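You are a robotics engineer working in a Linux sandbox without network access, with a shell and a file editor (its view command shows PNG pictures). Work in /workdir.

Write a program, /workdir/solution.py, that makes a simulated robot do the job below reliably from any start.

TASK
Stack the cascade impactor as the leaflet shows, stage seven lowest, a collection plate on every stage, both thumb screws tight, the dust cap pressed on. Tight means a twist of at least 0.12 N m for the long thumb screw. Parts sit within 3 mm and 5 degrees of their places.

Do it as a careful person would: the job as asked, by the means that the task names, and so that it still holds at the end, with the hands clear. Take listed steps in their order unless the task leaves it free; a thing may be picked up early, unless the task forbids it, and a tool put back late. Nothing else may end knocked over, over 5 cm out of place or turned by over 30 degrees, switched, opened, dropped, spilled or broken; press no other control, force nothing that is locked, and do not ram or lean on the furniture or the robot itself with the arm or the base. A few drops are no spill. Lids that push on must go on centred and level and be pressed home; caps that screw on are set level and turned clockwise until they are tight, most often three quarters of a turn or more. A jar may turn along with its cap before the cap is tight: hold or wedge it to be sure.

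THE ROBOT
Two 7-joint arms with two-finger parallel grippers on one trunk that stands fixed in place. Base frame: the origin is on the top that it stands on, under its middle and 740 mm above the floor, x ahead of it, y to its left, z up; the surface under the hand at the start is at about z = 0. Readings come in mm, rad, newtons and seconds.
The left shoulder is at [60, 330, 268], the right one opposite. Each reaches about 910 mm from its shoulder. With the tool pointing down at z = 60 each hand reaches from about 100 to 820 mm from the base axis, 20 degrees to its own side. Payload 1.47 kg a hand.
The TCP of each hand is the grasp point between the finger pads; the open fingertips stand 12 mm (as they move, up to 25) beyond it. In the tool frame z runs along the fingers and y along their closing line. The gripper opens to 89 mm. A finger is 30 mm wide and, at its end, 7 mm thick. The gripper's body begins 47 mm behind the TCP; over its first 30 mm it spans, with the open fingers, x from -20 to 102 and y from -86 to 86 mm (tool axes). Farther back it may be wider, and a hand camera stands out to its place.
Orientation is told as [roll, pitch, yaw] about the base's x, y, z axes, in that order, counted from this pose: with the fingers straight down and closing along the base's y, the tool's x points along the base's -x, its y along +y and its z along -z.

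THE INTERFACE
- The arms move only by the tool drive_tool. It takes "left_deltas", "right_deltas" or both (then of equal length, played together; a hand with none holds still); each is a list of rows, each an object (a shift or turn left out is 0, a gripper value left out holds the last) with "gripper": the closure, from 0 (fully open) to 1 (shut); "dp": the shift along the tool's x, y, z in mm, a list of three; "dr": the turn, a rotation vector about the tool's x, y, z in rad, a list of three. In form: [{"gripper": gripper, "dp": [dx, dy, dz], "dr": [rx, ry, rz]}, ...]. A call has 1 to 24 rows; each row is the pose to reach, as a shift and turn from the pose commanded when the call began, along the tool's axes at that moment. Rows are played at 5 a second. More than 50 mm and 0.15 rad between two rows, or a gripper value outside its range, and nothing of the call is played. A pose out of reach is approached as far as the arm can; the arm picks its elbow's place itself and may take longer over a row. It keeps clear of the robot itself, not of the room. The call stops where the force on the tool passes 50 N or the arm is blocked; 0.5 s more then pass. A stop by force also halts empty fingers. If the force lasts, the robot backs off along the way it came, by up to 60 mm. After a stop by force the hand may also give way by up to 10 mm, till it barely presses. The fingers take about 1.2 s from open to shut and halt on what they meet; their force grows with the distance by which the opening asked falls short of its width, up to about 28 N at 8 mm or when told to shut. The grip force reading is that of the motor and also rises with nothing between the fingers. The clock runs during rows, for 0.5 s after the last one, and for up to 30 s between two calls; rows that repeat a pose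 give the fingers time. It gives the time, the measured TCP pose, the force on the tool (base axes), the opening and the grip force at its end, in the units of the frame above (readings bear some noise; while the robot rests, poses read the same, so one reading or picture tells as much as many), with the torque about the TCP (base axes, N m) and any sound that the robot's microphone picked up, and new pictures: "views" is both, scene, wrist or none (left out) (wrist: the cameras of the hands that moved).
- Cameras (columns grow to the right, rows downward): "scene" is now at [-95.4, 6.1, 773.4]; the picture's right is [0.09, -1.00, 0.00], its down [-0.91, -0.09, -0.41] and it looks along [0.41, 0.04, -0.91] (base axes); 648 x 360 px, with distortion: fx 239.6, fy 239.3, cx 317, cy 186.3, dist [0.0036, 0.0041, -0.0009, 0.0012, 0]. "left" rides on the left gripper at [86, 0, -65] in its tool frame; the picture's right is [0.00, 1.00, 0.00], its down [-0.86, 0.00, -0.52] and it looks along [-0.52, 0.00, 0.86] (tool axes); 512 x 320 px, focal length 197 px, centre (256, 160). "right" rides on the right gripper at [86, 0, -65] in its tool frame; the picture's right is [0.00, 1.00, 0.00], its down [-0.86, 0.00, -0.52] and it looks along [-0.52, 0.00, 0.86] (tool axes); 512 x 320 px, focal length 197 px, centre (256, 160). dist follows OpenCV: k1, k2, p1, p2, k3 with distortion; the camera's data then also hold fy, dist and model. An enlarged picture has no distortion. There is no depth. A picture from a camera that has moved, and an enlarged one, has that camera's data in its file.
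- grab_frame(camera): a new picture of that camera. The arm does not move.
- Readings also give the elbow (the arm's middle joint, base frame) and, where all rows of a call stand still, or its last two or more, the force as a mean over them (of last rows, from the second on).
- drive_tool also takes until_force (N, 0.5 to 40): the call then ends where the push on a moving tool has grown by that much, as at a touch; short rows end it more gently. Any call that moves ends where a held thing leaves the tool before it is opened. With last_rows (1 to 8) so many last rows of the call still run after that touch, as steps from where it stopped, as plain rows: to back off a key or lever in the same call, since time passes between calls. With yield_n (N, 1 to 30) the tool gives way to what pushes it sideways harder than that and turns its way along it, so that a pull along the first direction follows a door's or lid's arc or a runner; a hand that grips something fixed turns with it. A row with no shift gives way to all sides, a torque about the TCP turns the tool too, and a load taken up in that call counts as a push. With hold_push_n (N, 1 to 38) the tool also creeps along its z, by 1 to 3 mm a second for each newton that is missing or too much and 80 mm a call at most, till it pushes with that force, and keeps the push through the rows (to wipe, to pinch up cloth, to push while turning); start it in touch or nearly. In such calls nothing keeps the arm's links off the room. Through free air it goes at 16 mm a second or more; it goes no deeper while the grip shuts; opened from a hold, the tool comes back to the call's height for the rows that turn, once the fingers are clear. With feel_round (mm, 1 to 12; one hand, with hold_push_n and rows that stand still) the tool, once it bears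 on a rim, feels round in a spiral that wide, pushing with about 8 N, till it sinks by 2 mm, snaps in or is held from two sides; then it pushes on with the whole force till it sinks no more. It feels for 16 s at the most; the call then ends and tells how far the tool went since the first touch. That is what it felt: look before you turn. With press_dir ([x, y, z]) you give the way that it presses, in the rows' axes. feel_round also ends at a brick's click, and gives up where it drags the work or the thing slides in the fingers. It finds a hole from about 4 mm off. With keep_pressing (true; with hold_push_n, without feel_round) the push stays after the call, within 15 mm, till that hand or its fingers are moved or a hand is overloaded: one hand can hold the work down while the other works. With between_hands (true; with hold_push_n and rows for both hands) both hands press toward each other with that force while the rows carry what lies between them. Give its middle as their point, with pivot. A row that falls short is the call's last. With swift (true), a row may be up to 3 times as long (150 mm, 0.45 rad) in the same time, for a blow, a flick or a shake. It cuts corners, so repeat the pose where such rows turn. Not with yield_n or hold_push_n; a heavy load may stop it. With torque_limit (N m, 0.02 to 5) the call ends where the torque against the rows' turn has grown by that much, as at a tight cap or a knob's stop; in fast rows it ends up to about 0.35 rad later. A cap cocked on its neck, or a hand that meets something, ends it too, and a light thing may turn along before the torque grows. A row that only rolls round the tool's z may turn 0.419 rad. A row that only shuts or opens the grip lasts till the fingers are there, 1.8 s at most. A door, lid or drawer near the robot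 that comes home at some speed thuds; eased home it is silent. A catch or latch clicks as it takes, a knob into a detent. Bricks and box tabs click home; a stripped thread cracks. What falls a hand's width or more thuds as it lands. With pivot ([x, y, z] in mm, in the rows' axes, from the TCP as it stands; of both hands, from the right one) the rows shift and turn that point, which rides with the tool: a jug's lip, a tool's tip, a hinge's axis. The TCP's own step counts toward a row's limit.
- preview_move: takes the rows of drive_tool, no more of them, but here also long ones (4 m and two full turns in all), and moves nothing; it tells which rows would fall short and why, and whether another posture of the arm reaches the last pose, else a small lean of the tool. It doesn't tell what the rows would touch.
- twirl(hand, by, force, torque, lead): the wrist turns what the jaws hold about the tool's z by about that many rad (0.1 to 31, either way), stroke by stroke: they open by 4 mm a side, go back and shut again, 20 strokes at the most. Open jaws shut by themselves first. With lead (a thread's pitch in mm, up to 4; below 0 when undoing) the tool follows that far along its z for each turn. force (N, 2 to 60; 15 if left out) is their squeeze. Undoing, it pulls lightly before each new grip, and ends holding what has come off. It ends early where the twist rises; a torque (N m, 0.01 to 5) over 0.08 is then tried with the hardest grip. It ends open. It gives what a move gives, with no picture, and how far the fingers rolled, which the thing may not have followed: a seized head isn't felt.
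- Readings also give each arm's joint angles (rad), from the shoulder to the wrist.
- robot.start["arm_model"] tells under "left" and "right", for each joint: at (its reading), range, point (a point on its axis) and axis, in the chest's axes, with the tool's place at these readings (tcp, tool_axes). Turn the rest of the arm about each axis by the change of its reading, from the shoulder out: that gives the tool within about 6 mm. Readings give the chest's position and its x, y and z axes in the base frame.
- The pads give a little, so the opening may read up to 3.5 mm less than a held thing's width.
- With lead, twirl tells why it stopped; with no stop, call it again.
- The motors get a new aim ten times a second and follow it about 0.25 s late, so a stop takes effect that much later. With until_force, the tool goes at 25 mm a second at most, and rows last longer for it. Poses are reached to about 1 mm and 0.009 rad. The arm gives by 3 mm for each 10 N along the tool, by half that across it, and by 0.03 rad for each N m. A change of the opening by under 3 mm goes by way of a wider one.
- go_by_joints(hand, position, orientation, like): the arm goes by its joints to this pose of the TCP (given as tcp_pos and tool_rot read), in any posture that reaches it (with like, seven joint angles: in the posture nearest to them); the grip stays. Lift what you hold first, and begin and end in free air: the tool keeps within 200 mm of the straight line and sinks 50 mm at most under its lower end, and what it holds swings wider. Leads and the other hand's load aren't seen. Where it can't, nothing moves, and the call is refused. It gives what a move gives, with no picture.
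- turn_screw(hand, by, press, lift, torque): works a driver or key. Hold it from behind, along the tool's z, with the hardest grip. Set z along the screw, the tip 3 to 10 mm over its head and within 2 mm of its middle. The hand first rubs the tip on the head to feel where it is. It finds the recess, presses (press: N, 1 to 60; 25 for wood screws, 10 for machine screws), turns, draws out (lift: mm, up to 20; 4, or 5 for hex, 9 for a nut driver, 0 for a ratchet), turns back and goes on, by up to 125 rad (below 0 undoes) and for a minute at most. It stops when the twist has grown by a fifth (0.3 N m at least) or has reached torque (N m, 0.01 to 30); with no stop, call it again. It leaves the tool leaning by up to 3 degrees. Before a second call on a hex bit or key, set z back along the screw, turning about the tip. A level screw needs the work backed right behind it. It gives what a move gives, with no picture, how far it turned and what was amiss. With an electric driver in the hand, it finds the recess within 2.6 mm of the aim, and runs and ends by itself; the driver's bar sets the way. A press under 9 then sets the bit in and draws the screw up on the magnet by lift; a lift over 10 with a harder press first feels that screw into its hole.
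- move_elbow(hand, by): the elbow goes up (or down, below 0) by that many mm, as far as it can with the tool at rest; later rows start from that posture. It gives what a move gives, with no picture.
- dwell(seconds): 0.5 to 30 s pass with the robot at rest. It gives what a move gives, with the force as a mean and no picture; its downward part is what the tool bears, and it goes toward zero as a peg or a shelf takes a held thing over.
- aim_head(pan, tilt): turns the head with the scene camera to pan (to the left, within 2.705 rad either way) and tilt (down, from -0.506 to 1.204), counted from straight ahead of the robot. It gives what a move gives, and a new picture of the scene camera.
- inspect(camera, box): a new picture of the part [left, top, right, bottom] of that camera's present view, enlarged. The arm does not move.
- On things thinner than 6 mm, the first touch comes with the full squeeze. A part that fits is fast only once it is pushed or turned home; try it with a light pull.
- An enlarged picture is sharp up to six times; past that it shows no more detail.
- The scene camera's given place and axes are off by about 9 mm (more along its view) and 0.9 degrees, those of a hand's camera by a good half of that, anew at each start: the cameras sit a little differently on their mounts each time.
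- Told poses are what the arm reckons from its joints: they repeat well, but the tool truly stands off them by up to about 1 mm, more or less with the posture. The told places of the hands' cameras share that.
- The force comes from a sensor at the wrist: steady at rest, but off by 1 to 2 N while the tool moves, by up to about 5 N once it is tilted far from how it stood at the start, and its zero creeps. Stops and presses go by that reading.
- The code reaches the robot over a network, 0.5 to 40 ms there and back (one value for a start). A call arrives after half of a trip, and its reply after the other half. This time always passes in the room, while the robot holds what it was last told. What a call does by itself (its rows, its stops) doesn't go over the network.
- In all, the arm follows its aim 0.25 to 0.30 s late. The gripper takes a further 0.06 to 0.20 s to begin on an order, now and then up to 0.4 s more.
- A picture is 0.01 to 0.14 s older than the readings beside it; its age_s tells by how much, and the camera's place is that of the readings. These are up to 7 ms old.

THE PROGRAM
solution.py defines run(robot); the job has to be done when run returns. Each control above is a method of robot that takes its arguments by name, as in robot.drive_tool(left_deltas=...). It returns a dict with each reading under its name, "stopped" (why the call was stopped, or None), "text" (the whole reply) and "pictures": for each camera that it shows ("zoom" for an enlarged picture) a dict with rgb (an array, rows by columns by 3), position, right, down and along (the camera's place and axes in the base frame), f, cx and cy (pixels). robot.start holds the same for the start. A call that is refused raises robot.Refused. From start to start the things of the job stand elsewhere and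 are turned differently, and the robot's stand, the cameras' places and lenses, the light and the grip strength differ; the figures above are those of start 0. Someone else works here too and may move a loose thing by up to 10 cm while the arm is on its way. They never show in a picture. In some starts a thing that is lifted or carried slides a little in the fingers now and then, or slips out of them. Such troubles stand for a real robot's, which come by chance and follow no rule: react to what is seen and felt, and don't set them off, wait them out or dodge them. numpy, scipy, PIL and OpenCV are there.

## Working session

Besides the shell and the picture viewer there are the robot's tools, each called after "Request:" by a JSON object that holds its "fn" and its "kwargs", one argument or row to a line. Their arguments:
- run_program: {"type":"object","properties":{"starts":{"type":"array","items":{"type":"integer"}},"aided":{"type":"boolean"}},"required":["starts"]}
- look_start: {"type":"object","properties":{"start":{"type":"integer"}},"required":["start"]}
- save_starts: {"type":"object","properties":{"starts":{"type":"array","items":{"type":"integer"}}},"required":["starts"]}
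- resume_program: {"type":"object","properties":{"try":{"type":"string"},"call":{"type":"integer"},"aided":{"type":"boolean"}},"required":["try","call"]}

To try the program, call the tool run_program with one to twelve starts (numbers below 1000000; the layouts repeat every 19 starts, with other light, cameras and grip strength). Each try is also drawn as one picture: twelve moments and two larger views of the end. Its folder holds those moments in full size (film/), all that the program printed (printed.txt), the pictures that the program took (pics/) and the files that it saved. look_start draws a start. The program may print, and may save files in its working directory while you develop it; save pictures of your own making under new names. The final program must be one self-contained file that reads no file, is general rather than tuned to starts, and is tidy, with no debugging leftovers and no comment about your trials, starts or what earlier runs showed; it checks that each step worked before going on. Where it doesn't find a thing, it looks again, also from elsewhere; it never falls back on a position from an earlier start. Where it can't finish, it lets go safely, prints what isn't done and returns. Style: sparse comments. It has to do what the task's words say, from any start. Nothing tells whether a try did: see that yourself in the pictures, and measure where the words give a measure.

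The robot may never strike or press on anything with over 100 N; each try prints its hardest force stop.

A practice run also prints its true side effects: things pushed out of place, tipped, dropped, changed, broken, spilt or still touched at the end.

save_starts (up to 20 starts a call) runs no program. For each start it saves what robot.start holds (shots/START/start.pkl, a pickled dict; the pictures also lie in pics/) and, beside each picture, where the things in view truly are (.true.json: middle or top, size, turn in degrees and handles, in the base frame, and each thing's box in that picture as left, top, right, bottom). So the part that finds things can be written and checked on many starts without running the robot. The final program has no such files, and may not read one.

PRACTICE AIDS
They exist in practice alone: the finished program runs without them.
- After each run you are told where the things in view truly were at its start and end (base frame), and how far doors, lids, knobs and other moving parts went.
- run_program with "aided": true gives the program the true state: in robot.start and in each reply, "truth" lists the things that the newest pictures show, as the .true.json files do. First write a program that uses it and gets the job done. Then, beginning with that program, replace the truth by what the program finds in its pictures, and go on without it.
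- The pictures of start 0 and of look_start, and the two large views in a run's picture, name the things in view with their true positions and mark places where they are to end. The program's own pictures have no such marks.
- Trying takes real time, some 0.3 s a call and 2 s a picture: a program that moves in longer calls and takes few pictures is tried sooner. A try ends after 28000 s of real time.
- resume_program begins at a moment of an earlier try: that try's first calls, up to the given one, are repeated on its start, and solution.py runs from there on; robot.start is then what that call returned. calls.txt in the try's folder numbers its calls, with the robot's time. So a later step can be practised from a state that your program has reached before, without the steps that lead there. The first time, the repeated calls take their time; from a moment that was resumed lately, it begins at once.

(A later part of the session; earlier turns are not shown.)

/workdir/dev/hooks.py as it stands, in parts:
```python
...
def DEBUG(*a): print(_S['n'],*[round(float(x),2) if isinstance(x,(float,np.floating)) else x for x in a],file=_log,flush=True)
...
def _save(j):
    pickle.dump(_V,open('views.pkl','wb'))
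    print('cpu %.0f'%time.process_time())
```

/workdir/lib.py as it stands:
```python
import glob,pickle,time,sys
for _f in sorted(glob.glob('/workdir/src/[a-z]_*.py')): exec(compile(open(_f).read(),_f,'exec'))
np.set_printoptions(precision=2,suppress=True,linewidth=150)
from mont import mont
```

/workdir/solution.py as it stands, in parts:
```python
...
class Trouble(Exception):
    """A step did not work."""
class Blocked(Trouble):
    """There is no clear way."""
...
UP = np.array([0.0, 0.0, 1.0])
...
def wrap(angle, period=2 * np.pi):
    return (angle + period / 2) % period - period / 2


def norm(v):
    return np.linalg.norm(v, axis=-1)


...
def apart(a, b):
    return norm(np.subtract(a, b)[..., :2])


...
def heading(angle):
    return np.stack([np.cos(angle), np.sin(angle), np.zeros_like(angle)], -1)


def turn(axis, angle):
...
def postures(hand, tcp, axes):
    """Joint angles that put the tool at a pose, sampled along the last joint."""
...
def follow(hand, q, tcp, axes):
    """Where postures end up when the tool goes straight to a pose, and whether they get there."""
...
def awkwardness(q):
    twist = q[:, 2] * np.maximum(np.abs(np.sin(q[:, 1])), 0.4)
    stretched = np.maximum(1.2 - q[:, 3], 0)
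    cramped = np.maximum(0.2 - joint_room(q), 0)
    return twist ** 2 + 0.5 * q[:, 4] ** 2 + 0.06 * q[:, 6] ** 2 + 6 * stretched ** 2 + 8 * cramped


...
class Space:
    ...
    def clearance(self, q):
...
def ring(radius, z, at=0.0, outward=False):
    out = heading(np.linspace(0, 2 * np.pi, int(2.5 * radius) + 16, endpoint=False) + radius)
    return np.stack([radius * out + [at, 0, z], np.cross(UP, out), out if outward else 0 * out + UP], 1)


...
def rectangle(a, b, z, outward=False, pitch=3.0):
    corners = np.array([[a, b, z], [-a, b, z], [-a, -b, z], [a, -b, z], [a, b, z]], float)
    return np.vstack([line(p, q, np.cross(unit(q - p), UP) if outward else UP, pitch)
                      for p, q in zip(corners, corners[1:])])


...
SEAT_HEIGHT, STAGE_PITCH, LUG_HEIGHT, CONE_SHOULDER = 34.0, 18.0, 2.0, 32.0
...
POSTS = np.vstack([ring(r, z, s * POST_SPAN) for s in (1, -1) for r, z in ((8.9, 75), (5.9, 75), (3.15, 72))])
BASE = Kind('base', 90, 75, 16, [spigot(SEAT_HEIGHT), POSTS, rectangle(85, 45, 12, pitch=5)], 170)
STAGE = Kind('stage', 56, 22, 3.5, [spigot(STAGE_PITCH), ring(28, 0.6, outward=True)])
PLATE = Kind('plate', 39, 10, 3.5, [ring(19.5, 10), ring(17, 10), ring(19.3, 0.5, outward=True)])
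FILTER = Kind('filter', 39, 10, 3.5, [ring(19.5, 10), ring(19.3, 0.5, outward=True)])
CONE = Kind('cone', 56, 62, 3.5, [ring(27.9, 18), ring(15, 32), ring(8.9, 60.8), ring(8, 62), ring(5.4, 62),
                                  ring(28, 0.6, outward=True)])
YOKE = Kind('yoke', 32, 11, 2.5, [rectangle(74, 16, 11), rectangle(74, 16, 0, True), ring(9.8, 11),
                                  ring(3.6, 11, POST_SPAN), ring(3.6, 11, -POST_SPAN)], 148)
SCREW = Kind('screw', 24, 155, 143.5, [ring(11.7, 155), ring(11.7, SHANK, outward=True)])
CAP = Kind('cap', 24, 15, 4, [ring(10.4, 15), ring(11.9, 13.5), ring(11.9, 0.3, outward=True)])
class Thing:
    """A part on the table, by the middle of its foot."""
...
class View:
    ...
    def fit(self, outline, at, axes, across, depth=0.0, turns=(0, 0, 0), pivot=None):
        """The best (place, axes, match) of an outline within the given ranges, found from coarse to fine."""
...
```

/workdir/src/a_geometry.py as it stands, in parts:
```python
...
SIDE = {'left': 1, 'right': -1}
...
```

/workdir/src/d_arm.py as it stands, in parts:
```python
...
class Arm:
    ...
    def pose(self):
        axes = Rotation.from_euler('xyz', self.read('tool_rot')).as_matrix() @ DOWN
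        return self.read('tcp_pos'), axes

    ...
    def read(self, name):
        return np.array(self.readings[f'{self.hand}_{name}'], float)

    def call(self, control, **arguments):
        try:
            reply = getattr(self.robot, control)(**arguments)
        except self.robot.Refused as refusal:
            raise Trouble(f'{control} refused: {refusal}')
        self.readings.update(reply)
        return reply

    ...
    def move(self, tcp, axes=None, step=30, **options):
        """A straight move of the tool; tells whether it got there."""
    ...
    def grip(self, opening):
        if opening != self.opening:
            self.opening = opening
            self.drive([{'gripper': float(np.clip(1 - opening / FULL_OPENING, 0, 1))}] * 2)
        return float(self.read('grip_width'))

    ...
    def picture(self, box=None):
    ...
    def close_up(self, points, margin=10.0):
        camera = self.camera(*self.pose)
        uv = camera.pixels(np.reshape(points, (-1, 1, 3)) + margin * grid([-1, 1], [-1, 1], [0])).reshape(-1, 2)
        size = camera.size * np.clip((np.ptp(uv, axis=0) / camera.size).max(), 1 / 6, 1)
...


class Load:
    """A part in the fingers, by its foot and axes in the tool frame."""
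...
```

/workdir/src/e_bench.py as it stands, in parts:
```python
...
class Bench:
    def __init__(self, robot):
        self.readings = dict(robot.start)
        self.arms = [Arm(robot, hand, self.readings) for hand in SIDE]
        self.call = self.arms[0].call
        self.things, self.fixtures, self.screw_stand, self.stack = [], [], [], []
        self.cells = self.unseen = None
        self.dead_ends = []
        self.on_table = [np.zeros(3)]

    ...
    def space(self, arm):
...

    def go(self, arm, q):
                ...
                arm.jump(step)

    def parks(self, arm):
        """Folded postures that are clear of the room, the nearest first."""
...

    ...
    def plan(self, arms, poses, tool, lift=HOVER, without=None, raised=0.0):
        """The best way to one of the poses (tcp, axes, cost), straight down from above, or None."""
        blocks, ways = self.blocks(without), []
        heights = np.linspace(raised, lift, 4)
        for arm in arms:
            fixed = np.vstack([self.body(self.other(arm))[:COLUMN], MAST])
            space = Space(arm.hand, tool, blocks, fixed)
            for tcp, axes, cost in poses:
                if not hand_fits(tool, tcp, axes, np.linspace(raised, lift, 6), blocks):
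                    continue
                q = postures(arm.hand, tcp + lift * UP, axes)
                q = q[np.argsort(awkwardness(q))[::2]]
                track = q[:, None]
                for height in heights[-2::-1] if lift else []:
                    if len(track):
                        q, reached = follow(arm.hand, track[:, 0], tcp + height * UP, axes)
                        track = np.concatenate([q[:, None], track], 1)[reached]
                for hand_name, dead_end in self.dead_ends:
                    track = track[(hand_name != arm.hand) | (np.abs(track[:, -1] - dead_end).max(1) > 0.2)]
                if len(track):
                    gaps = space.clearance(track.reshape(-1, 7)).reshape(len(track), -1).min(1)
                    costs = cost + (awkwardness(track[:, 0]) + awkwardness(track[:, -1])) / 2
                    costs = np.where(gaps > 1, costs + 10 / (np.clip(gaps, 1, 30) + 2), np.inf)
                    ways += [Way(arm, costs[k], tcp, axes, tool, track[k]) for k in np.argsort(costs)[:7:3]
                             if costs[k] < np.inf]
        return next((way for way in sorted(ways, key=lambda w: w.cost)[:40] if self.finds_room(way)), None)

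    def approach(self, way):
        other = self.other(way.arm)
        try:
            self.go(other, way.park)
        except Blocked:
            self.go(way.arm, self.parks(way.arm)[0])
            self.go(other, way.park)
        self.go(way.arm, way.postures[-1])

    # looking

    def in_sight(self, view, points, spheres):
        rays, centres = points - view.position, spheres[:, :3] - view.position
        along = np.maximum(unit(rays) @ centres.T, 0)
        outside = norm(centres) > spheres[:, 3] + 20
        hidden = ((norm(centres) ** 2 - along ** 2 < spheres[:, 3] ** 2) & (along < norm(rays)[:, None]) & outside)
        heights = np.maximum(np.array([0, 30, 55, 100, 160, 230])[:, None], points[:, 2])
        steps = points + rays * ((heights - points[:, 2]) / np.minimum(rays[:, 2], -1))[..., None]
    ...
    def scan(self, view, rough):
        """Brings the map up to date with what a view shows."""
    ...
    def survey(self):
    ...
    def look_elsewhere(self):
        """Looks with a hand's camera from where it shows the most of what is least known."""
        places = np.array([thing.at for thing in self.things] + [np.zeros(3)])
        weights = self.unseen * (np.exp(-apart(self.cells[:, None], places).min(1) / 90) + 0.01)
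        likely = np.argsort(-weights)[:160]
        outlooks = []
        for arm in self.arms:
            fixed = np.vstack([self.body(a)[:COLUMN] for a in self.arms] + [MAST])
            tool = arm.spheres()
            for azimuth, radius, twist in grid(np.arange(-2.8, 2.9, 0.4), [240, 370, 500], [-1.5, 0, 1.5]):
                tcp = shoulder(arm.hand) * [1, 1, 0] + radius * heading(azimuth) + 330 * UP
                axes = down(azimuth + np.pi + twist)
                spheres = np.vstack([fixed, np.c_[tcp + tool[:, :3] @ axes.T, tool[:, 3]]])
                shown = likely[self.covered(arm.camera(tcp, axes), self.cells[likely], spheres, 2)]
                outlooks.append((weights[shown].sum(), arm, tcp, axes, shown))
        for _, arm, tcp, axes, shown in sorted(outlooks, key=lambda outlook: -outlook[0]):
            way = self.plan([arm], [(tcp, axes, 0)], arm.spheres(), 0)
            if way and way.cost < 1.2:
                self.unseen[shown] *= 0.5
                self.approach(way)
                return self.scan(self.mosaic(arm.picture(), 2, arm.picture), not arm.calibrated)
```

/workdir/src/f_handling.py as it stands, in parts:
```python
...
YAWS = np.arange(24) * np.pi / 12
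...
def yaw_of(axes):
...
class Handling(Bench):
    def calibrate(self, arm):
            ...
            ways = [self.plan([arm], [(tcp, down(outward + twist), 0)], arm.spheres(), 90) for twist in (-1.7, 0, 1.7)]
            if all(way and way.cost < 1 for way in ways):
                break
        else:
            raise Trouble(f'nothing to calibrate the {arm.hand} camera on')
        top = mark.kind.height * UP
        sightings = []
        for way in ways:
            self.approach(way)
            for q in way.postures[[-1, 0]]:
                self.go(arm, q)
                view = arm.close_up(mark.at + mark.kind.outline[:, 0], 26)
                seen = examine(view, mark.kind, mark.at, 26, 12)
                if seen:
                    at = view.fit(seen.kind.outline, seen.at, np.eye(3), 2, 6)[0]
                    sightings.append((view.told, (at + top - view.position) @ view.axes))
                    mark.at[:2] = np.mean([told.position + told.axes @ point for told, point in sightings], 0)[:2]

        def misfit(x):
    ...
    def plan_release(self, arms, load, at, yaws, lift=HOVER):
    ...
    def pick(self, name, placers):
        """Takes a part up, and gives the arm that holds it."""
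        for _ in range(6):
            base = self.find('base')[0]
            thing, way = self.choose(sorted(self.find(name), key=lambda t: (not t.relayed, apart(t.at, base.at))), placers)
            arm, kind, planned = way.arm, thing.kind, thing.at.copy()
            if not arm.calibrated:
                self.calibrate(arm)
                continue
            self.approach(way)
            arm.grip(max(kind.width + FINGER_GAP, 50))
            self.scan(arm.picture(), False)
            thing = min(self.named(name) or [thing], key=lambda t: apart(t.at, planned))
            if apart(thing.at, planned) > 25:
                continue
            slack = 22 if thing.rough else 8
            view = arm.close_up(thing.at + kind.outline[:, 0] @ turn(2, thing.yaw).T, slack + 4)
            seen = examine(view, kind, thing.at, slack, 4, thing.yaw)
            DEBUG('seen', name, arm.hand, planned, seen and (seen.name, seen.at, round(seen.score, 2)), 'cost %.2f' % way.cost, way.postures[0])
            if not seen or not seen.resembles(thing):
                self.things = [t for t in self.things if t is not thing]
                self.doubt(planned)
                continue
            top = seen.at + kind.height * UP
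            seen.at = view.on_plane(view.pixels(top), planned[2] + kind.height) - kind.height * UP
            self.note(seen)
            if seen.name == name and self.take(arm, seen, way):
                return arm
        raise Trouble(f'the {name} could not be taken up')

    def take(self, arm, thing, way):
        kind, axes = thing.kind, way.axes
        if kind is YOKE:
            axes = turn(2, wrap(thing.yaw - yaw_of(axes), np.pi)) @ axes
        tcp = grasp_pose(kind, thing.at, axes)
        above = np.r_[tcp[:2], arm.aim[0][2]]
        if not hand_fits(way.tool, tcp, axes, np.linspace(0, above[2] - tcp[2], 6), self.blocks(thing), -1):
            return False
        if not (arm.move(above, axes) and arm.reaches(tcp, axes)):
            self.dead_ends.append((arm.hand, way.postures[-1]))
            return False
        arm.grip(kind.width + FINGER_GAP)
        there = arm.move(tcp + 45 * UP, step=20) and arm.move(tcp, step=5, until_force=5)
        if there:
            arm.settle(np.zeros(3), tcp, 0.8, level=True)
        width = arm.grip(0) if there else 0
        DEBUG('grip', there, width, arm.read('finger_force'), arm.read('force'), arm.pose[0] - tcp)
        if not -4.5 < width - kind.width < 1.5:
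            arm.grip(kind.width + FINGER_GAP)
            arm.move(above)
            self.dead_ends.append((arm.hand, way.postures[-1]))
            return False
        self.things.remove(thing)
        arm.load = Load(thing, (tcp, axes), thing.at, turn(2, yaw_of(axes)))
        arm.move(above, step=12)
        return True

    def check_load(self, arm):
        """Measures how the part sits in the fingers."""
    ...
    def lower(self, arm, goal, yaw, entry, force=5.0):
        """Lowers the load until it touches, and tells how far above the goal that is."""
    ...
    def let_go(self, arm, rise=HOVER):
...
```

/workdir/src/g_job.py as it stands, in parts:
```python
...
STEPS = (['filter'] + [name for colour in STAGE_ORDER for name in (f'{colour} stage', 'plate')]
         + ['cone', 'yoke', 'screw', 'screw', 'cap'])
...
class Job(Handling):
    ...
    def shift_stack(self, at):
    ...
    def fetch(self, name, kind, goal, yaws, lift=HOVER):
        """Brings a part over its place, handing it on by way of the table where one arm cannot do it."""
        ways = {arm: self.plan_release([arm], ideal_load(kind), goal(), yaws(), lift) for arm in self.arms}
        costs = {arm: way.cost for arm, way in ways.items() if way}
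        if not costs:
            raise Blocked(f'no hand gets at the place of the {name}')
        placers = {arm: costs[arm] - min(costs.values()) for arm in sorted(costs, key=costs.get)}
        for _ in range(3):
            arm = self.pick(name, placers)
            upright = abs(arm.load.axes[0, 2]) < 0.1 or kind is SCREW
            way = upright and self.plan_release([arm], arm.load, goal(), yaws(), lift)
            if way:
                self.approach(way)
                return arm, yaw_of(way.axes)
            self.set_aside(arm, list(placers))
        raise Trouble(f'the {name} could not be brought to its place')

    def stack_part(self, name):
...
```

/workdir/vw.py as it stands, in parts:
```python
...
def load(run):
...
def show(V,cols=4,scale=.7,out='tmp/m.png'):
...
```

View /workdir/tmp/m.png

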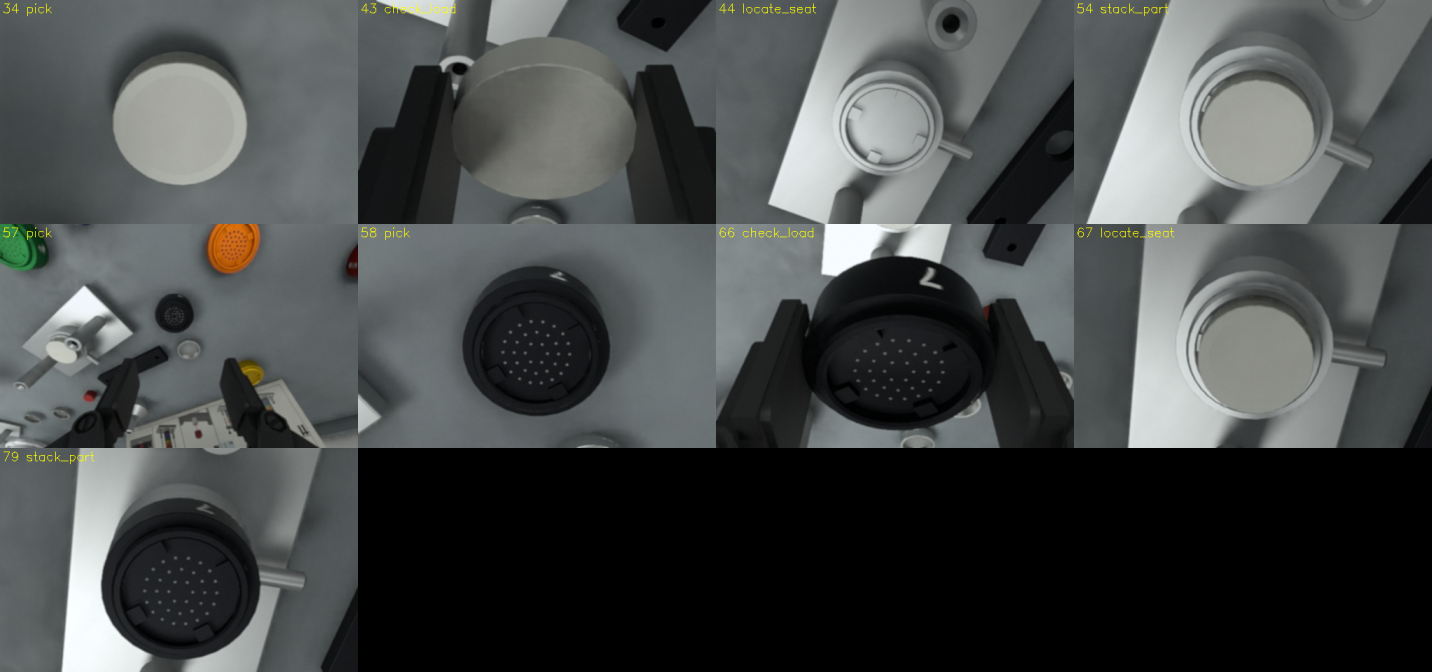

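```bash
cd /workdir && python3 - <<'E'
s=open('src/d_arm.py').read()
s=s.replace("raise Trouble(f'{control} refused: {refusal}')","raise Blocked(f'{control} refused: {refusal}')")
open('src/d_arm.py','w').write(s)

s=open('src/e_bench.py').read()
s=s.replace('''                for hand_name, dead_end in self.dead_ends:
                    track = track[(hand_name != arm.hand) | (np.abs(track[:, -1] - dead_end).max(1) > 0.2)]
''','')
s=s.replace('''                    costs = cost + (awkwardness(track[:, 0]) + awkwardness(track[:, -1])) / 2
''','''                    costs = cost + (awkwardness(track[:, 0]) + awkwardness(track[:, -1])) / 2
                    for failed in self.failed_ways:
                        if failed.arm is arm and apart(failed.tcp, tcp) < 30:
                            costs += 2 * np.exp(-norm(track[:, -1] - failed.postures[-1]) ** 2) + 0.2
''')
s=s.replace("self.dead_ends = []","self.failed_ways = []")
a=s.index("    def approach(");b=s.index("    # looking")
s=s[:a]+'''    def approach(self, way):
        """Brings the arm to the top of a way; tells whether that could be done."""
        arm, other = way.arm, self.other(way.arm)
        for by_way_of_park in (False, True):
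            try:
                if by_way_of_park:
                    self.go(arm, self.parks(arm)[0])
                self.go(other, way.park)
                self.go(arm, way.postures[-1])
                return True
            except Blocked as why:
                DEBUG('BLOCKED', why, arm.hand, way.tcp, way.postures[-1], way.cost, 'from', arm.joints, 'other', other.joints)
        self.failed_ways.append(way)
        return False

'''+s[b:]
s=s.replace('''            if way and way.cost < 1.2:
                self.unseen[shown] *= 0.5
                self.approach(way)
''','''            if way and way.cost < 1.2 and self.approach(way):
                self.unseen[shown] *= 0.5
''')
open('src/e_bench.py','w').write(s)

s=open('src/f_handling.py').read()
s=s.replace("self.dead_ends.append((arm.hand, way.postures[-1]))","self.failed_ways.append(way)")
s=s.replace('''            self.approach(way)
            for q in way.postures[[-1, 0]]:
''','''            for q in way.postures[[-1, 0]] if self.approach(way) else []:
''')
s=s.replace('''            self.approach(way)
            arm.grip(max(''','''            if not self.approach(way):
                continue
            arm.grip(max(''')
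s=s.replace('''            self.approach(way)
            self.scan(arm.picture(), False)
''','''            if not self.approach(way):
                continue
            self.scan(arm.picture(), False)
''')
s=s.replace("        for _ in range(6):\n            base = self.find","        for _ in range(9):\n            base = self.find")
open('src/f_handling.py','w').write(s)

s=open('src/g_job.py').read()
s=s.replace('''            way = upright and self.plan_release([arm], arm.load, goal(), yaws(), lift)
            if way:
                self.approach(way)
                return arm, yaw_of(way.axes)
''','''            for _ in range(3 * upright):
                way = self.plan_release([arm], arm.load, goal(), yaws(), lift)
                if way and self.approach(way):
                    return arm, yaw_of(way.axes)
''')
s+='''
    def step_aside(self, arm, distance):
        """Shifts the hand along the fingers' closing line, to the freer side, so as to see past the load."""
        tcp, axes = arm.aim
        places = [tcp + side * distance * axes[:, 1] for side in (1, -1)]
        q, reached = follow(arm.hand, np.array([arm.joints] * 2), np.array(places), axes)
        room = np.where(reached, self.space(arm).clearance(q), -1)
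        if room.max() < 5 or not arm.move(places[np.argmax(np.minimum(room, 40) - awkwardness(q))]):
            raise Trouble('no room to look past the load')

    def fit_yoke(self):
        cone = self.stack[-1]
        arm, yaw = self.fetch('yoke', YOKE, lambda: cone.at + CONE_SHOULDER * UP, lambda: self.base.yaw + YAWS[::12])
        self.step_aside(arm, 85)
        self.check_load(arm)
        base = self.base
        at, _, score = arm.close_up(cone.at + CONE.outline[:, 0]).fit(CONE.outline, cone.at, np.eye(3), 7, 4)
        self.shift_stack(at)
        outline = np.vstack([POSTS, rectangle(85, 45, 12)])
        view = arm.close_up(base.at + outline[:, 0] @ turn(2, base.yaw).T)
        foot, axes, base_score = view.fit(outline, base.at, turn(2, base.yaw), 2, 2, (0, 0, 0.1))
        DEBUG('cone', at, score, 'base', foot, base.yaw, yaw_of(axes), base_score)
        base.yaw = yaw_of(axes)
        goal = at + CONE_SHOULDER * UP
        yaw += wrap(base.yaw - yaw, np.pi)
        gap = self.lower(arm, goal, yaw, 32)
        DEBUG('placed yoke gap', gap, arm.read('force'), arm.pose[0] + arm.pose[1] @ arm.load.at - goal)
        thing = self.let_go(arm)
        thing.at, thing.yaw = goal, yaw
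        self.stack.append(thing)
        arm.close_up(goal + ring(75, 0)[:, 0], 12)
'''
open('src/g_job.py','w').write(s)
E
cat > dev/first.py <<'E'
def run(robot):
    j=Job(robot)
    try:
        j.survey()
        for name in STEPS[:16]: j.stack_part(name);_state(j)
        j.fit_yoke();_state(j)
        b=j.base;goal=b.at+60*heading(b.yaw)+64*UP
        arm,yaw=j.fetch('screw',SCREW,lambda:goal,lambda:YAWS,160);_state(j)
        tcp,axes=arm.pose
        arm.picture();arm.close_up(tcp+axes@arm.load.at,25);arm.close_up(tcp+axes@[0,0,15],15)
    except Exception: print(traceback.format_exc()[-700:])
    _save(j)
E
cat >> dev/hooks.py <<'E'
_K={k.name:k for k in (BASE,STAGE,PLATE,FILTER,CONE,YOKE,SCREW,CAP)}
def _t(t): return {**t.__dict__,'kind':t.kind.name}
def _u(d):
    t=Thing(_K[d['kind']],d['at']);t.__dict__.update({**d,'kind':t.kind});return t
def _state(j):
    s=dict(things=[_t(t) for t in j.things],stack=[_t(t) for t in j.stack],rest={k:getattr(j,k) for k in('fixtures','screw_stand','cells','unseen','on_table')},
      arms=[dict(d={k:getattr(a,k) for k in('aim','opening','mount','calibrated','camera_offsets')},load=a.load and (_t(a.load.thing),a.load.at,a.load.axes)) for a in j.arms],
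      readings={k:v for k,v in j.readings.items() if k not in('pictures','truth')},n=_S['n'])
    pickle.dump(s,open(f"state{_S['n']}.pkl",'wb'));DEBUG('STATE')
def _restore(robot,s):
    pic=dict(position=np.zeros(3),right=[1.,0,0],down=[0,1.,0],along=[0,0,1.],f=197.0,cx=256,cy=160,rgb=np.zeros((320,512,3),np.uint8))
    robot.start.update({**s['readings'],**robot.start,'pictures':{'left':pic,'right':pic}})
    j=Job(robot);j.things=[_u(d) for d in s['things']];j.stack=[_u(d) for d in s['stack']];j.__dict__.update(s['rest']);_S['n']=s['n']
    for a,d in zip(j.arms,s['arms']):
        a.__dict__.update(d['d'])
        if d['load']: a.load=Load(_u(d['load'][0]),(np.zeros(3),np.eye(3)),*d['load'][1:])
    return j
E
cat > build.py <<'E'
import sys,glob,base64,zlib
parts=sorted(glob.glob('/workdir/src/[a-z]_*.py'))
s=''.join(open(p).read().rstrip('\n')+'\n' for p in parts)
for extra in sys.argv[1:]:
    if extra.endswith('.pkl'): s+='\nimport base64,zlib\nSTATE=pickle.loads(zlib.decompress(base64.b64decode(%r)))\n'%base64.b64encode(zlib.compress(open(extra,'rb').read()))
    else: s+='\n\n'+open(extra).read()
open('/workdir/solution.py','w').write(s)
compile(s,'solution.py','exec')
print(len(s.split('\n')),'lines')
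E
python3 build.py dev/hooks.py dev/first.py
```

```text
1479 lines
```

Request:
{"fn": "run_program", "kwargs": {
  "starts": [80,82,78],
  "aided": true
}}

```text
start 80: the program ran to its end; ended at 771 s after 582 calls; force stops 0; side effects: none; picture: runs/014_start80/film.png
truly, at the start (base frame, mm): impactor base middle [260.0, 164.0, 38.0], turned -130.0 degrees; backup filter middle [124.0, -14.0, 5.0], turned -28.0 degrees; black jet stage middle [401.0, 248.0, 11.0], turned 133.0 degrees; collection plate middle [195.0, -81.0, 5.0], turned 147.0 degrees; purple jet stage middle [349.0, 413.0, 11.0], turned -138.0 degrees; collection plate middle [233.0, -156.0, 5.0], turned 33.0 degrees; blue jet stage middle [267.0, 349.0, 11.0], turned -28.0 degrees; collection plate middle [285.0, -95.0, 5.0], turned -43.0 degrees; green jet stage middle [204.0, 285.0, 11.0], turned -132.0 degrees; collection plate middle [441.0, 190.0, 5.0], turned 157.0 degrees; yellow jet stage middle [567.0, 165.0, 11.0], turned -66.0 degrees; collection plate middle [114.0, 237.0, 5.0], turned -11.0 degrees; orange jet stage middle [443.0, 347.0, 11.0], turned 134.0 degrees; collection plate middle [121.0, -121.0, 5.0], turned -43.0 degrees; red jet stage middle [621.0, 386.0, 11.0], turned -5.0 degrees; collection plate middle [35.0, 177.0, 5.0], turned -84.0 degrees
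truly, at the end (base frame, mm): impactor base middle [260.0, 164.0, 38.0], turned -130.0 degrees; black jet stage middle [258.0, 166.0, 45.0], turned 88.0 degrees; purple jet stage middle [258.0, 166.0, 63.0], turned 132.0 degrees; blue jet stage middle [258.0, 166.0, 81.0], turned -133.0 degrees; green jet stage middle [259.0, 166.0, 99.0], turned -177.0 degrees; yellow jet stage middle [259.0, 167.0, 117.0], turned -126.0 degrees; orange jet stage middle [259.0, 167.0, 135.0], turned 89.0 degrees; long thumb screw middle [-23.0, -182.0, 86.0], turned -107.0 degrees; long thumb screw middle [42.0, -203.0, 86.0], turned -107.0 degrees; dust cap middle [268.0, 11.0, 8.0], turned -11.0 degrees; screw stand middle [9.0, -192.0, 30.0], turned -17.0 degrees
Traceback (most recent call last):
  File "solution.py", line 1474, in run
    arm,yaw=j.fetch('screw',SCREW,lambda:goal,lambda:YAWS,160);_state(j)
            ~~~~~~~^^^^^^^^^^^^^^^^^^^^^^^^^^^^^^^^^^^^^^^^^^^
  File "solution.py", line 1370, in fetch
    arm = self.pick(name, placers)
  File "solution.py", line 1226, in pick
    raise Trouble(f'the {name} could not be taken up')
<run_path>.Trouble: the screw could not be taken up

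cpu 123

start 82: the program ran to its end; ended at 367 s after 291 calls; force stops 0; side effects: none; picture: runs/014_start82/film.png
truly, at the start (base frame, mm): impactor base middle [338.0, -305.0, 38.0], turned -51.0 degrees; backup filter middle [677.0, -371.0, 5.0], turned -177.0 degrees; black jet stage middle [199.0, -87.0, 11.0], turned -45.0 degrees; collection plate middle [426.0, -72.0, 5.0], turned -39.0 degrees; purple jet stage middle [200.0, -187.0, 11.0], turned 53.0 degrees; collection plate middle [480.0, -391.0, 5.0], turned 148.0 degrees; blue jet stage middle [185.0, 74.0, 11.0], turned -20.0 degrees; collection plate middle [463.0, -470.0, 5.0], turned 116.0 degrees; green jet stage middle [371.0, -124.0, 11.0], turned -153.0 degrees; collection plate middle [250.0, -472.0, 5.0], turned -98.0 degrees; yellow jet stage middle [0.0, -144.0, 11.0], turned 117.0 degrees; collection plate middle [556.0, -353.0, 5.0], turned -66.0 degrees; orange jet stage middle [106.0, -34.0, 11.0], turned -106.0 degrees; collection plate middle [672.0, -492.0, 5.0], turned 19.0 degrees; collection plate middle [340.0, -514.0, 5.0], turned 172.0 degrees; inlet cone middle [281.0, 33.0, 31.0], turned 2.0 degrees
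truly, at the end (base frame, mm): impactor base middle [338.0, -305.0, 38.0], turned -51.0 degrees; black jet stage middle [336.0, -307.0, 45.0], turned -105.0 degrees; collection plate middle [426.0, -72.0, 5.0], turned -39.0 degrees; purple jet stage middle [335.0, -307.0, 63.0], turned 53.0 degrees; blue jet stage middle [335.0, -307.0, 81.0], turned -109.0 degrees; collection plate middle [335.0, -307.0, 113.0], turned 162.0 degrees; green jet stage middle [335.0, -307.0, 99.0], turned 177.0 degrees; yellow jet stage middle [-10.0, -149.0, 11.0], turned 115.0 degrees; collection plate middle [556.0, -353.0, 5.0], turned -66.0 degrees; orange jet stage middle [106.0, -34.0, 11.0], turned -106.0 degrees; collection plate middle [672.0, -492.0, 5.0], turned 19.0 degrees; red jet stage middle [198.0, -376.0, 11.0], turned -88.0 degrees; inlet cone middle [281.0, 33.0, 31.0], turned 2.0 degrees; clamp yoke middle [485.0, -215.0, 6.0], turned 90.0 degrees; long thumb screw middle [548.0, -668.0, 86.0], turned -31.0 degrees; long thumb screw middle [584.0, -609.0, 86.0], turned -31.0 degrees
name);_state(j)
                            ~~~~~~~~~~~~^^^^^^
  File "solution.py", line 1382, in stack_part
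    arm, yaw = self.fetch(name, kind, lambda: self.base.at + self.seat_height() * UP + rest, lambda: YAWS)
               ~~~~~~~~~~^^^^^^^^^^^^^^^^^^^^^^^^^^^^^^^^^^^^^^^^^^^^^^^^^^^^^^^^^^^^^^^^^^^^^^^^^^^^^^^^^
  File "solution.py", line 1376, in fetch
    self.set_aside(arm, list(placers))
    ~~~~~~~~~~~~~~^^^^^^^^^^^^^^^^^^^^
  File "solution.py", line 1314, in set_aside
    self.check_load(arm)
    ~~~~~~~~~~~~~~~^^^^^
  File "solution.py", line 1259, in check_load
    raise Trouble(f'the {load.thing.name} has slipped out')
<run_path>.Trouble: the yellow stage has slipped out

cpu 51

start 78: the program ran to its end; ended at 39 s after 39 calls; force stops 0; side effects: none; picture: runs/014_start78/film.png
truly, at the start (base frame, mm): impactor base middle [367.0, 368.0, 38.0], turned 48.0 degrees; backup filter middle [224.0, 282.0, 5.0], turned 170.0 degrees; black jet stage middle [570.0, 269.0, 11.0], turned -119.0 degrees; purple jet stage middle [341.0, 513.0, 11.0], turned 13.0 degrees; collection plate middle [134.0, 229.0, 5.0], turned -121.0 degrees; blue jet stage middle [378.0, 620.0, 11.0], turned -7.0 degrees; collection plate middle [271.0, 58.0, 5.0], turned -2.0 degrees; green jet stage middle [475.0, 290.0, 11.0], turned -128.0 degrees; collection plate middle [488.0, 202.0, 5.0], turned 42.0 degrees; yellow jet stage middle [577.0, 471.0, 11.0], turned -150.0 degrees; collection plate middle [32.0, -127.0, 5.0], turned 3.0 degrees; orange jet stage middle [622.0, 555.0, 11.0], turned -21.0 degrees; collection plate middle [435.0, 115.0, 5.0], turned 177.0 degrees; red jet stage middle [733.0, 387.0, 11.0], turned -37.0 degrees; collection plate middle [113.0, -147.0, 5.0], turned -61.0 degrees; inlet cone middle [514.0, 533.0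, 31.0], turned -136.0 degrees
truly, at the end (base frame, mm): impactor base middle [367.0, 368.0, 38.0], turned 48.0 degrees; backup filter middle [224.0, 282.0, 5.0], turned 170.0 degrees; black jet stage middle [570.0, 269.0, 11.0], turned -119.0 degrees; purple jet stage middle [341.0, 513.0, 11.0], turned 13.0 degrees; collection plate middle [134.0, 229.0, 5.0], turned -121.0 degrees; blue jet stage middle [378.0, 620.0, 11.0], turned -7.0 degrees; collection plate middle [271.0, 58.0, 5.0], turned -2.0 degrees; green jet stage middle [475.0, 290.0, 11.0], turned -128.0 degrees; collection plate middle [488.0, 202.0, 5.0], turned 42.0 degrees; yellow jet stage middle [577.0, 471.0, 11.0], turned -150.0 degrees; collection plate middle [32.0, -127.0, 5.0], turned 3.0 degrees; orange jet stage middle [622.0, 555.0, 11.0], turned -21.0 degrees; collection plate middle [435.0, 115.0, 5.0], turned 177.0 degrees; red jet stage middle [733.0, 387.0, 11.0], turned -37.0 degrees; collection plate middle [113.0, -147.0, 5.0], turned -61.0 degrees; inlet cone middle [514.0, 533.0, 31.0], turned -136.0 degrees
r name in STEPS[:16]: j.stack_part(name);_state(j)
                            ~~~~~~~~~~~~^^^^^^
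  File "solution.py", line 1382, in stack_part
    arm, yaw = self.fetch(name, kind, lambda: self.base.at + self.seat_height() * UP + rest, lambda: YAWS)
               ~~~~~~~~~~^^^^^^^^^^^^^^^^^^^^^^^^^^^^^^^^^^^^^^^^^^^^^^^^^^^^^^^^^^^^^^^^^^^^^^^^^^^^^^^^^
  File "solution.py", line 1370, in fetch
    arm = self.pick(name, placers)
  File "solution.py", line 1204, in pick
    self.calibrate(arm)
    ~~~~~~~~~~~~~~^^^^^
  File "solution.py", line 1158, in calibrate
    raise Trouble(f'the {arm.hand} camera could not be calibrated')
<run_path>.Trouble: the right camera could not be calibrated

cpu 11
```

```bash
cd /workdir; for d in runs/014*; do echo $d; grep -v "force on the tool changed" $d/debug.txt | grep -E "BLOCK|\*|calib|aside|yoke|cone " | cut -c1-260; grep placed $d/debug.txt | sed 's/.*gap \([-0-9.]*\).*/\1/' | tr '\n' ' '; done
```

```text
runs/014_start78
39 calib right plate 6 [ 1.    2.59 18.08] [ 8.02 -5.97 -0.73] [277.01  59.82  10.03] [  0.46   0.49   1.11  -0.05  -0.61  -0.88   0.58  -0.09   3.98  -1.58  -0.23  -3.14 -13.51  -0.74   0.9   25.27  23.52  -0.23]
runs/014_start80
30 calib right cap 6 [-0.67  1.31  6.94] [-1.66  4.12  3.41] [267.97  11.31  15.03] [ 0.33 -1.09 -0.37  0.61 -0.14 -0.26 -1.06  0.57  0.1  -2.   -0.63 -0.14  0.54  0.27  0.95  0.33  0.88  0.11]
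87 BLOCKED go_by_joints refused: it found no way there; nothing moved right [120.   230.44  27.49] [ 1.57  0.4  -0.12  1.77  0.06  0.97  1.95] 0.67 from [ 1.11  0.26  0.09  1.88 -0.03  1.    0.17] other [ 1.34 -0.45  0.03  1.3   0.02  2.29 -0.03]
92 BLOCKED go_by_joints refused: it found no way there; nothing moved right [120.   230.44  27.49] [ 1.57  0.4  -0.12  1.77  0.06  0.97  1.95] 0.67 from [ 1.29 -0.14 -0.18  1.85  0.16  1.34  0.82] other [ 1.34 -0.45  0.03  1.3   0.02  2.29 -0.03]
94 BLOCKED go_by_joints refused: it found no way there; nothing moved right [120.   230.44  27.49] [ 1.62  0.4  -0.18  1.77  0.08  0.97  0.1 ] 1.41 from [ 1.29 -0.14 -0.18  1.85  0.16  1.34  0.82] other [ 1.73 -0.45  0.04  1.3   0.02  2.29 -0.03]
97 BLOCKED go_by_joints refused: it found no way there; nothing moved right [120.   230.44  27.49] [ 1.62  0.4  -0.18  1.77  0.08  0.97  0.1 ] 1.41 from [ 1.15 -0.45  0.02  1.3   0.01  2.29 -0.02] other [ 1.73 -0.45  0.03  1.3   0.02  2.29 -0.03]
100 BLOCKED go_by_joints refused: it found no way there; nothing moved right [120.   230.44  27.49] [ 1.1   0.43  0.42  1.77 -0.21  0.99 -2.85] 1.87 from [ 1.25  0.23  0.06  1.47 -0.27  1.8  -1.41] other [ 1.73 -0.45  0.03  1.3   0.02  2.29 -0.03]
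104 BLOCKED go_by_joints refused: it found no way there; nothing moved right [120.   230.44  27.49] [ 1.1   0.43  0.42  1.77 -0.21  0.99 -2.85] 1.87 from [ 1.25  0.23  0.06  1.47 -0.27  1.8  -1.42] other [ 1.72 -0.45  0.03  1.3   0.02  2.29 -0.03]
147 calib left orange stage 6 [ 1.2  -2.11  0.69] [-0.13  0.42  0.24] [443.77 347.48  22.02] [ 0.15  0.03  0.14 -0.08  0.16  0.19 -0.48  0.65 -0.05  0.68 -1.39 -0.56  0.3  -0.68  0.22 -0.56  0.85 -0.01]
411 BLOCKED go_by_joints refused: it found no way there; nothing moved right [115.78 238.03  27.49] [ 0.92  0.51  0.66  1.73 -0.35  1.03  2.75] 2.19 from [ 0.95 -0.18 -0.07  1.67  0.12  1.61  1.38] other [ 1.35 -0.45  0.02  1.3   0.01  2.29 -0.02]
415 BLOCKED go_by_joints refused: it found no way there; nothing moved right [115.78 238.03  27.49] [ 0.92  0.51  0.66  1.73 -0.35  1.03  2.75] 2.19 from [0.87 0.17 0.35 1.23 0.06 1.59 2.34] other [ 1.35 -0.45  0.02  1.3   0.01  2.29 -0.02]
438 aside [136.  58.   0.] 0.77
474 seen cone right [371.39  -4.75   0.  ] ('cone', array([370.04,  -6.64,  -0.21]), 0.6) cost 0.32 [ 0.98  0.31 -0.16  2.32  0.1   0.52 -0.31]
488 placed cone gap 0.78 [0.5 0.4 0.8] [-0.05  0.31  0.78]
497 seen yoke right [348.84 118.43   0.  ] ('yoke', array([348.77, 117.52,  -1.21]), 0.79) cost 1.15 [ 1.04  0.51 -0.04  1.98  0.03  0.65  0.19]
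511 cone [259.24 166.31 159.58] 0.66 base [257.98 165.    -1.63] 0.89 0.87 0.5
522 placed yoke gap -1.27 [-0.1 -0.7  3.1] [ 0.32  0.43 -1.27]
533    * preview_move left left hand would fall short: row 1, 2 (row 1: the arm would meet the other arm; short by 4.0 mm and 0.0 rad; no clear posture reaches the last pose from here; it does with the tool turned by [-0.192, -0.192, 0.0] rad about the base ax
0.23 0.18 -2.13 0.53 1.17 0.37 1.27 0.71 1.3 0.3 1.43 0.09 1.15 0.78 1.19 0.78 -1.27 runs/014_start82
39 calib right green stage 6 [-5.5  -1.51  3.72] [-6.66 -1.97  1.42] [ 371.09 -124.59   22.02] [-0.02 -0.38 -0.27 -1.77 -0.93  0.03  0.14  2.51 -0.07 -0.29  1.74  0.06  0.07 -0.54  0.23  3.3  -0.3  -0.05]
130 calib left yellow stage 6 [ 4.82  4.96 -4.29] [2.48 3.22 0.28] [  -0.16 -143.74   22.  ] [-2.49 -2.91 -0.36  1.61  1.3   0.33  1.42  0.7   0.02 -2.86 -0.34 -0.1   0.12  0.41 -0.2   0.1  -0.53  0.19]
275 BLOCKED go_by_joints refused: it found no way there; nothing moved left [  -1.27 -142.4    25.11] [ 1.2   0.15  0.51  2.15 -0.1   0.86  0.2 ] 0.4 from [ 1.14 -0.45  0.03  1.3   0.01  2.29 -0.03] other [ 2.68 -0.45  0.05  1.3   0.03  2.29 -0.05]
278 BLOCKED go_by_joints refused: it found no way there; nothing moved left [  -1.27 -142.4    25.11] [ 1.2   0.15  0.51  2.15 -0.1   0.86  0.2 ] 0.4 from [ 1.14 -0.45  0.03  1.3   0.01  2.29 -0.03] other [ 2.68 -0.45  0.05  1.3   0.03  2.29 -0.05]
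288    * drive_tool left stopped in row 9 (left hand): the held thing left the tool; the commanded pose is now the measured one
0.25 0.89 1.19 0.31 1.03 0.81 1.42 0.48 0.87 
```

```bash
cd /workdir; grep -v "force on the tool changed" runs/014_start80/debug.txt | awk '($1>104&&$1<135)||($1>415&&$1<440)||$1>526' | cut -c1-230 | sed 's/array//; s/  */ /g'; grep -h " load " runs/014_start8*/debug.txt | sed 's/  */ /g' | cut -d']' -f2- | head -30; python3 vw.py '014_start78' calibrate; cp tmp/m.png tmp/m2.png
```

```text
109 seen plate right [441.25 190.71 0. ] ('plate', ([447.84, 193.28, -5.05]), 0.36) cost 0.39 [ 0.94 0.84 -0.01 1.4 0.01 0.9 0.15]
114 grip True 39.2 27.6 [-0.1 -0.1 0.1] [ 0.38 0.01 -0.09]
118 load [ 0. 0. 27.49] [-12.9 0.9 32.08] 0.25 [-10.72 0.48 29.08] -0.02 0.4
119 seat [257.86 164.97 50.84] 0.66
128 placed plate gap -2.13 [-0.7 -1. 3.4] [-0.11 -0.31 -2.13]
131 STATE
420 seen plate left [115.78 238.03 0. ] ('plate', ([114.66, 235.65, 1.84]), 0.57) cost 1.76 [ 1.59 -0.64 -0.81 3.12 -0.56 1.01 0.37]
425 grip True 39.2 28.1 [-0.4 0.4 0.2] [-0.23 0.31 -0.16]
430 load [10.12 0. 29.01] [11.42 0.31 27.34] 0.57 [11.46 0.31 27.29] 0.0 0.57
438 aside [136. 58. 0.] 0.77
531 seen screw left [ 52.84 -209.03 8. ] ('screw', ([ 44.37, -200.62, 4. ]), 0.43) cost 0.74 [ 1.46 0.28 0.14 1.84 -0.04 1.02 -0.74]
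533 * preview_move left left hand would fall short: row 1, 2 (row 1: the arm would meet the other arm; short by 4.0 mm and 0.0 rad; no clear posture reaches the last pose from here; it does with the tool turned by [-0.192, -0.1
537 seen screw left [ 43.01 -202.32 8. ] None cost 0.86 [ 1.78 0.26 -0.2 1.87 0.06 1.02 1.04]
546 seen screw left [ 42.43 -202.89 8. ] None cost 0.87 [ 1.79 0.26 -0.2 1.87 0.06 1.02 1.04]
551 seen screw left [ -22.66 -182.33 8. ] None cost 0.35 [ 1.34 0.23 0.42 1.93 -0.11 1. -0.02]
556 seen screw left [ 43.27 -202.58 8. ] None cost 0.87 [ 1.78 0.26 -0.19 1.87 0.06 1.02 1.04]
561 seen screw left [ -22.37 -182.79 8. ] None cost 0.35 [ 1.33 0.23 0.43 1.93 -0.11 1. -0.02]
566 seen screw left [ 42.98 -202.99 8. ] None cost 0.88 [ 1.78 0.26 -0.19 1.87 0.06 1.02 1.04]
577 seen screw left [ 42.9 -202.78 8. ] None cost 0.87 [ 1.78 0.26 -0.19 1.87 0.06 1.02 1.04]
582 seen screw left [ -22.29 -182.62 8. ] None cost 0.35 [ 1.33 0.23 0.43 1.93 -0.11 1. -0.02]
 [-1.13 0.25 28.88] 0.49 [-1.48 0.2 29.29] -0.02 0.56
 [-0.47 0.23 25.96] 0.5 [-0.6 0.24 26.03] -0.0 0.51
 [-12.9 0.9 32.08] 0.25 [-10.72 0.48 29.08] -0.02 0.4
 [ 0.15 0.29 24.57] 0.53 [-0.2 0.31 24.79] -0.01 0.57
 [ 0.67 0.28 28.26] 0.54 [ 0.57 0.29 28.34] -0.0 0.54
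 [-0.35 0.28 24.58] 0.54 [-0.59 0.26 24.74] -0.01 0.55
 [-0.18 0.24 28.41] 0.54 [-0.21 0.24 28.43] -0.0 0.54
 [-0.96 0.23 26.37] 0.54 [-1.14 0.23 26.46] -0.01 0.55
 [-0.2 0.25 28.24] 0.54 [-0.26 0.25 28.29] -0.0 0.54
 [ 0.18 0.29 24.88] 0.55 [ 0.14 0.29 24.9 ] -0.0 0.55
 [ 1.36 0.28 26.39] 0.42 [ 0.9 0.24 26.83] -0.01 0.45
 [-0.01 0.31 24.64] 0.58 [-0.1 0.31 24.68] -0.0 0.58
 [ 0.99 0.21 26.61] 0.42 [ 1.5 0.28 26.14] 0.01 0.45
 [ 0.55 0.3 24.81] 0.52 [ 0.26 0.3 25.01] -0.01 0.54
 [11.42 0.31 27.34] 0.57 [11.46 0.31 27.29] 0.0 0.57
 [-0.5 0.24 28.28] 0.57 [-0.5 0.24 28.28] -0.0 0.57
 [-0.05 0.27 26.14] 0.26 [ 0. 0.27 26.2 ] 0.0 0.26
 [-0.54 0.26 28.8 ] 0.57 [-0.6 0.27 28.92] -0.0 0.57
 [-0.26 0.2 27.61] 0.45 [-0.87 0.17 28.25] -0.02 0.52
 [ 0.12 0.09 24.51] 0.52 [ 0.05 0.11 24.56] -0.0 0.53
 [-5.34 0.04 26.84] 0.5 [-5.34 0.05 26.84] 0.0 0.5
 [ 0.4 -0.85 24.66] 0.49 [ 0.3 -0.84 24.77] -0.01 0.49
 [ 0.8 0.05 25.87] 0.51 [ 0.77 0.05 25.88] -0.0 0.51
 [ 0.49 0.09 24.38] 0.58 [ 0.33 0.1 24.48] -0.0 0.59
 [ 0.63 0.03 26.05] 0.5 [ 0.63 0.03 26.05] 0.0 0.5
 [ 0.63 0.07 23.99] 0.55 [ 0.44 0.08 24.1 ] -0.0 0.57
 [ 1.09 0.04 25.83] 0.51 [ 1.1 0.04 25.83] 0.0 0.51
```

```bash
cd /workdir; python3 - <<'E'
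from vw import *
A=load('014_start78');B=load('014_start80')
print([(d['n'],d['tag']) for d in B if 500<d['n']<540])
show([d for d in A if d['tag']=='calibrate'][3:]+[d for d in B if d['n'] in(109,118,131,510,511,512,525,531,537)],4,.6)
for h in SIDE:
    o=np.array([d['offset'] for d in B if d['hand']==h]);print(h,o.mean(0),o.std(0))
E
python3 - <<'E'
import os,glob
fs=sorted(glob.glob('/workdir/runs/014_start80/state*'),key=lambda f:int(f.split('state')[1][:-4]))
print([(f.split('state')[1][:-4],int(os.path.getmtime(f))%10000) for f in fs])
E
```

```text
[(509, 'check_load'), (510, 'fit_yoke'), (511, 'fit_yoke'), (525, 'fit_yoke'), (530, 'pick'), (531, 'pick'), (536, 'pick'), (537, 'pick'), (539, 'look_elsewhere')]
left [ 0.23 -1.36 -0.53] [0.2  0.24 0.25]
right [0.08 0.06 0.02] [0.2  0.18 0.24]
[('61', 7726), ('85', 7802), ('131', 7928), ('167', 8040), ('195', 8120), ('217', 8206), ('238', 8293), ('263', 8382), ('286', 8464), ('307', 8555), ('332', 8643), ('354', 8729), ('376', 8809), ('407', 8913), ('469', 9152), ('491', 9229), ('525', 9349)]
```

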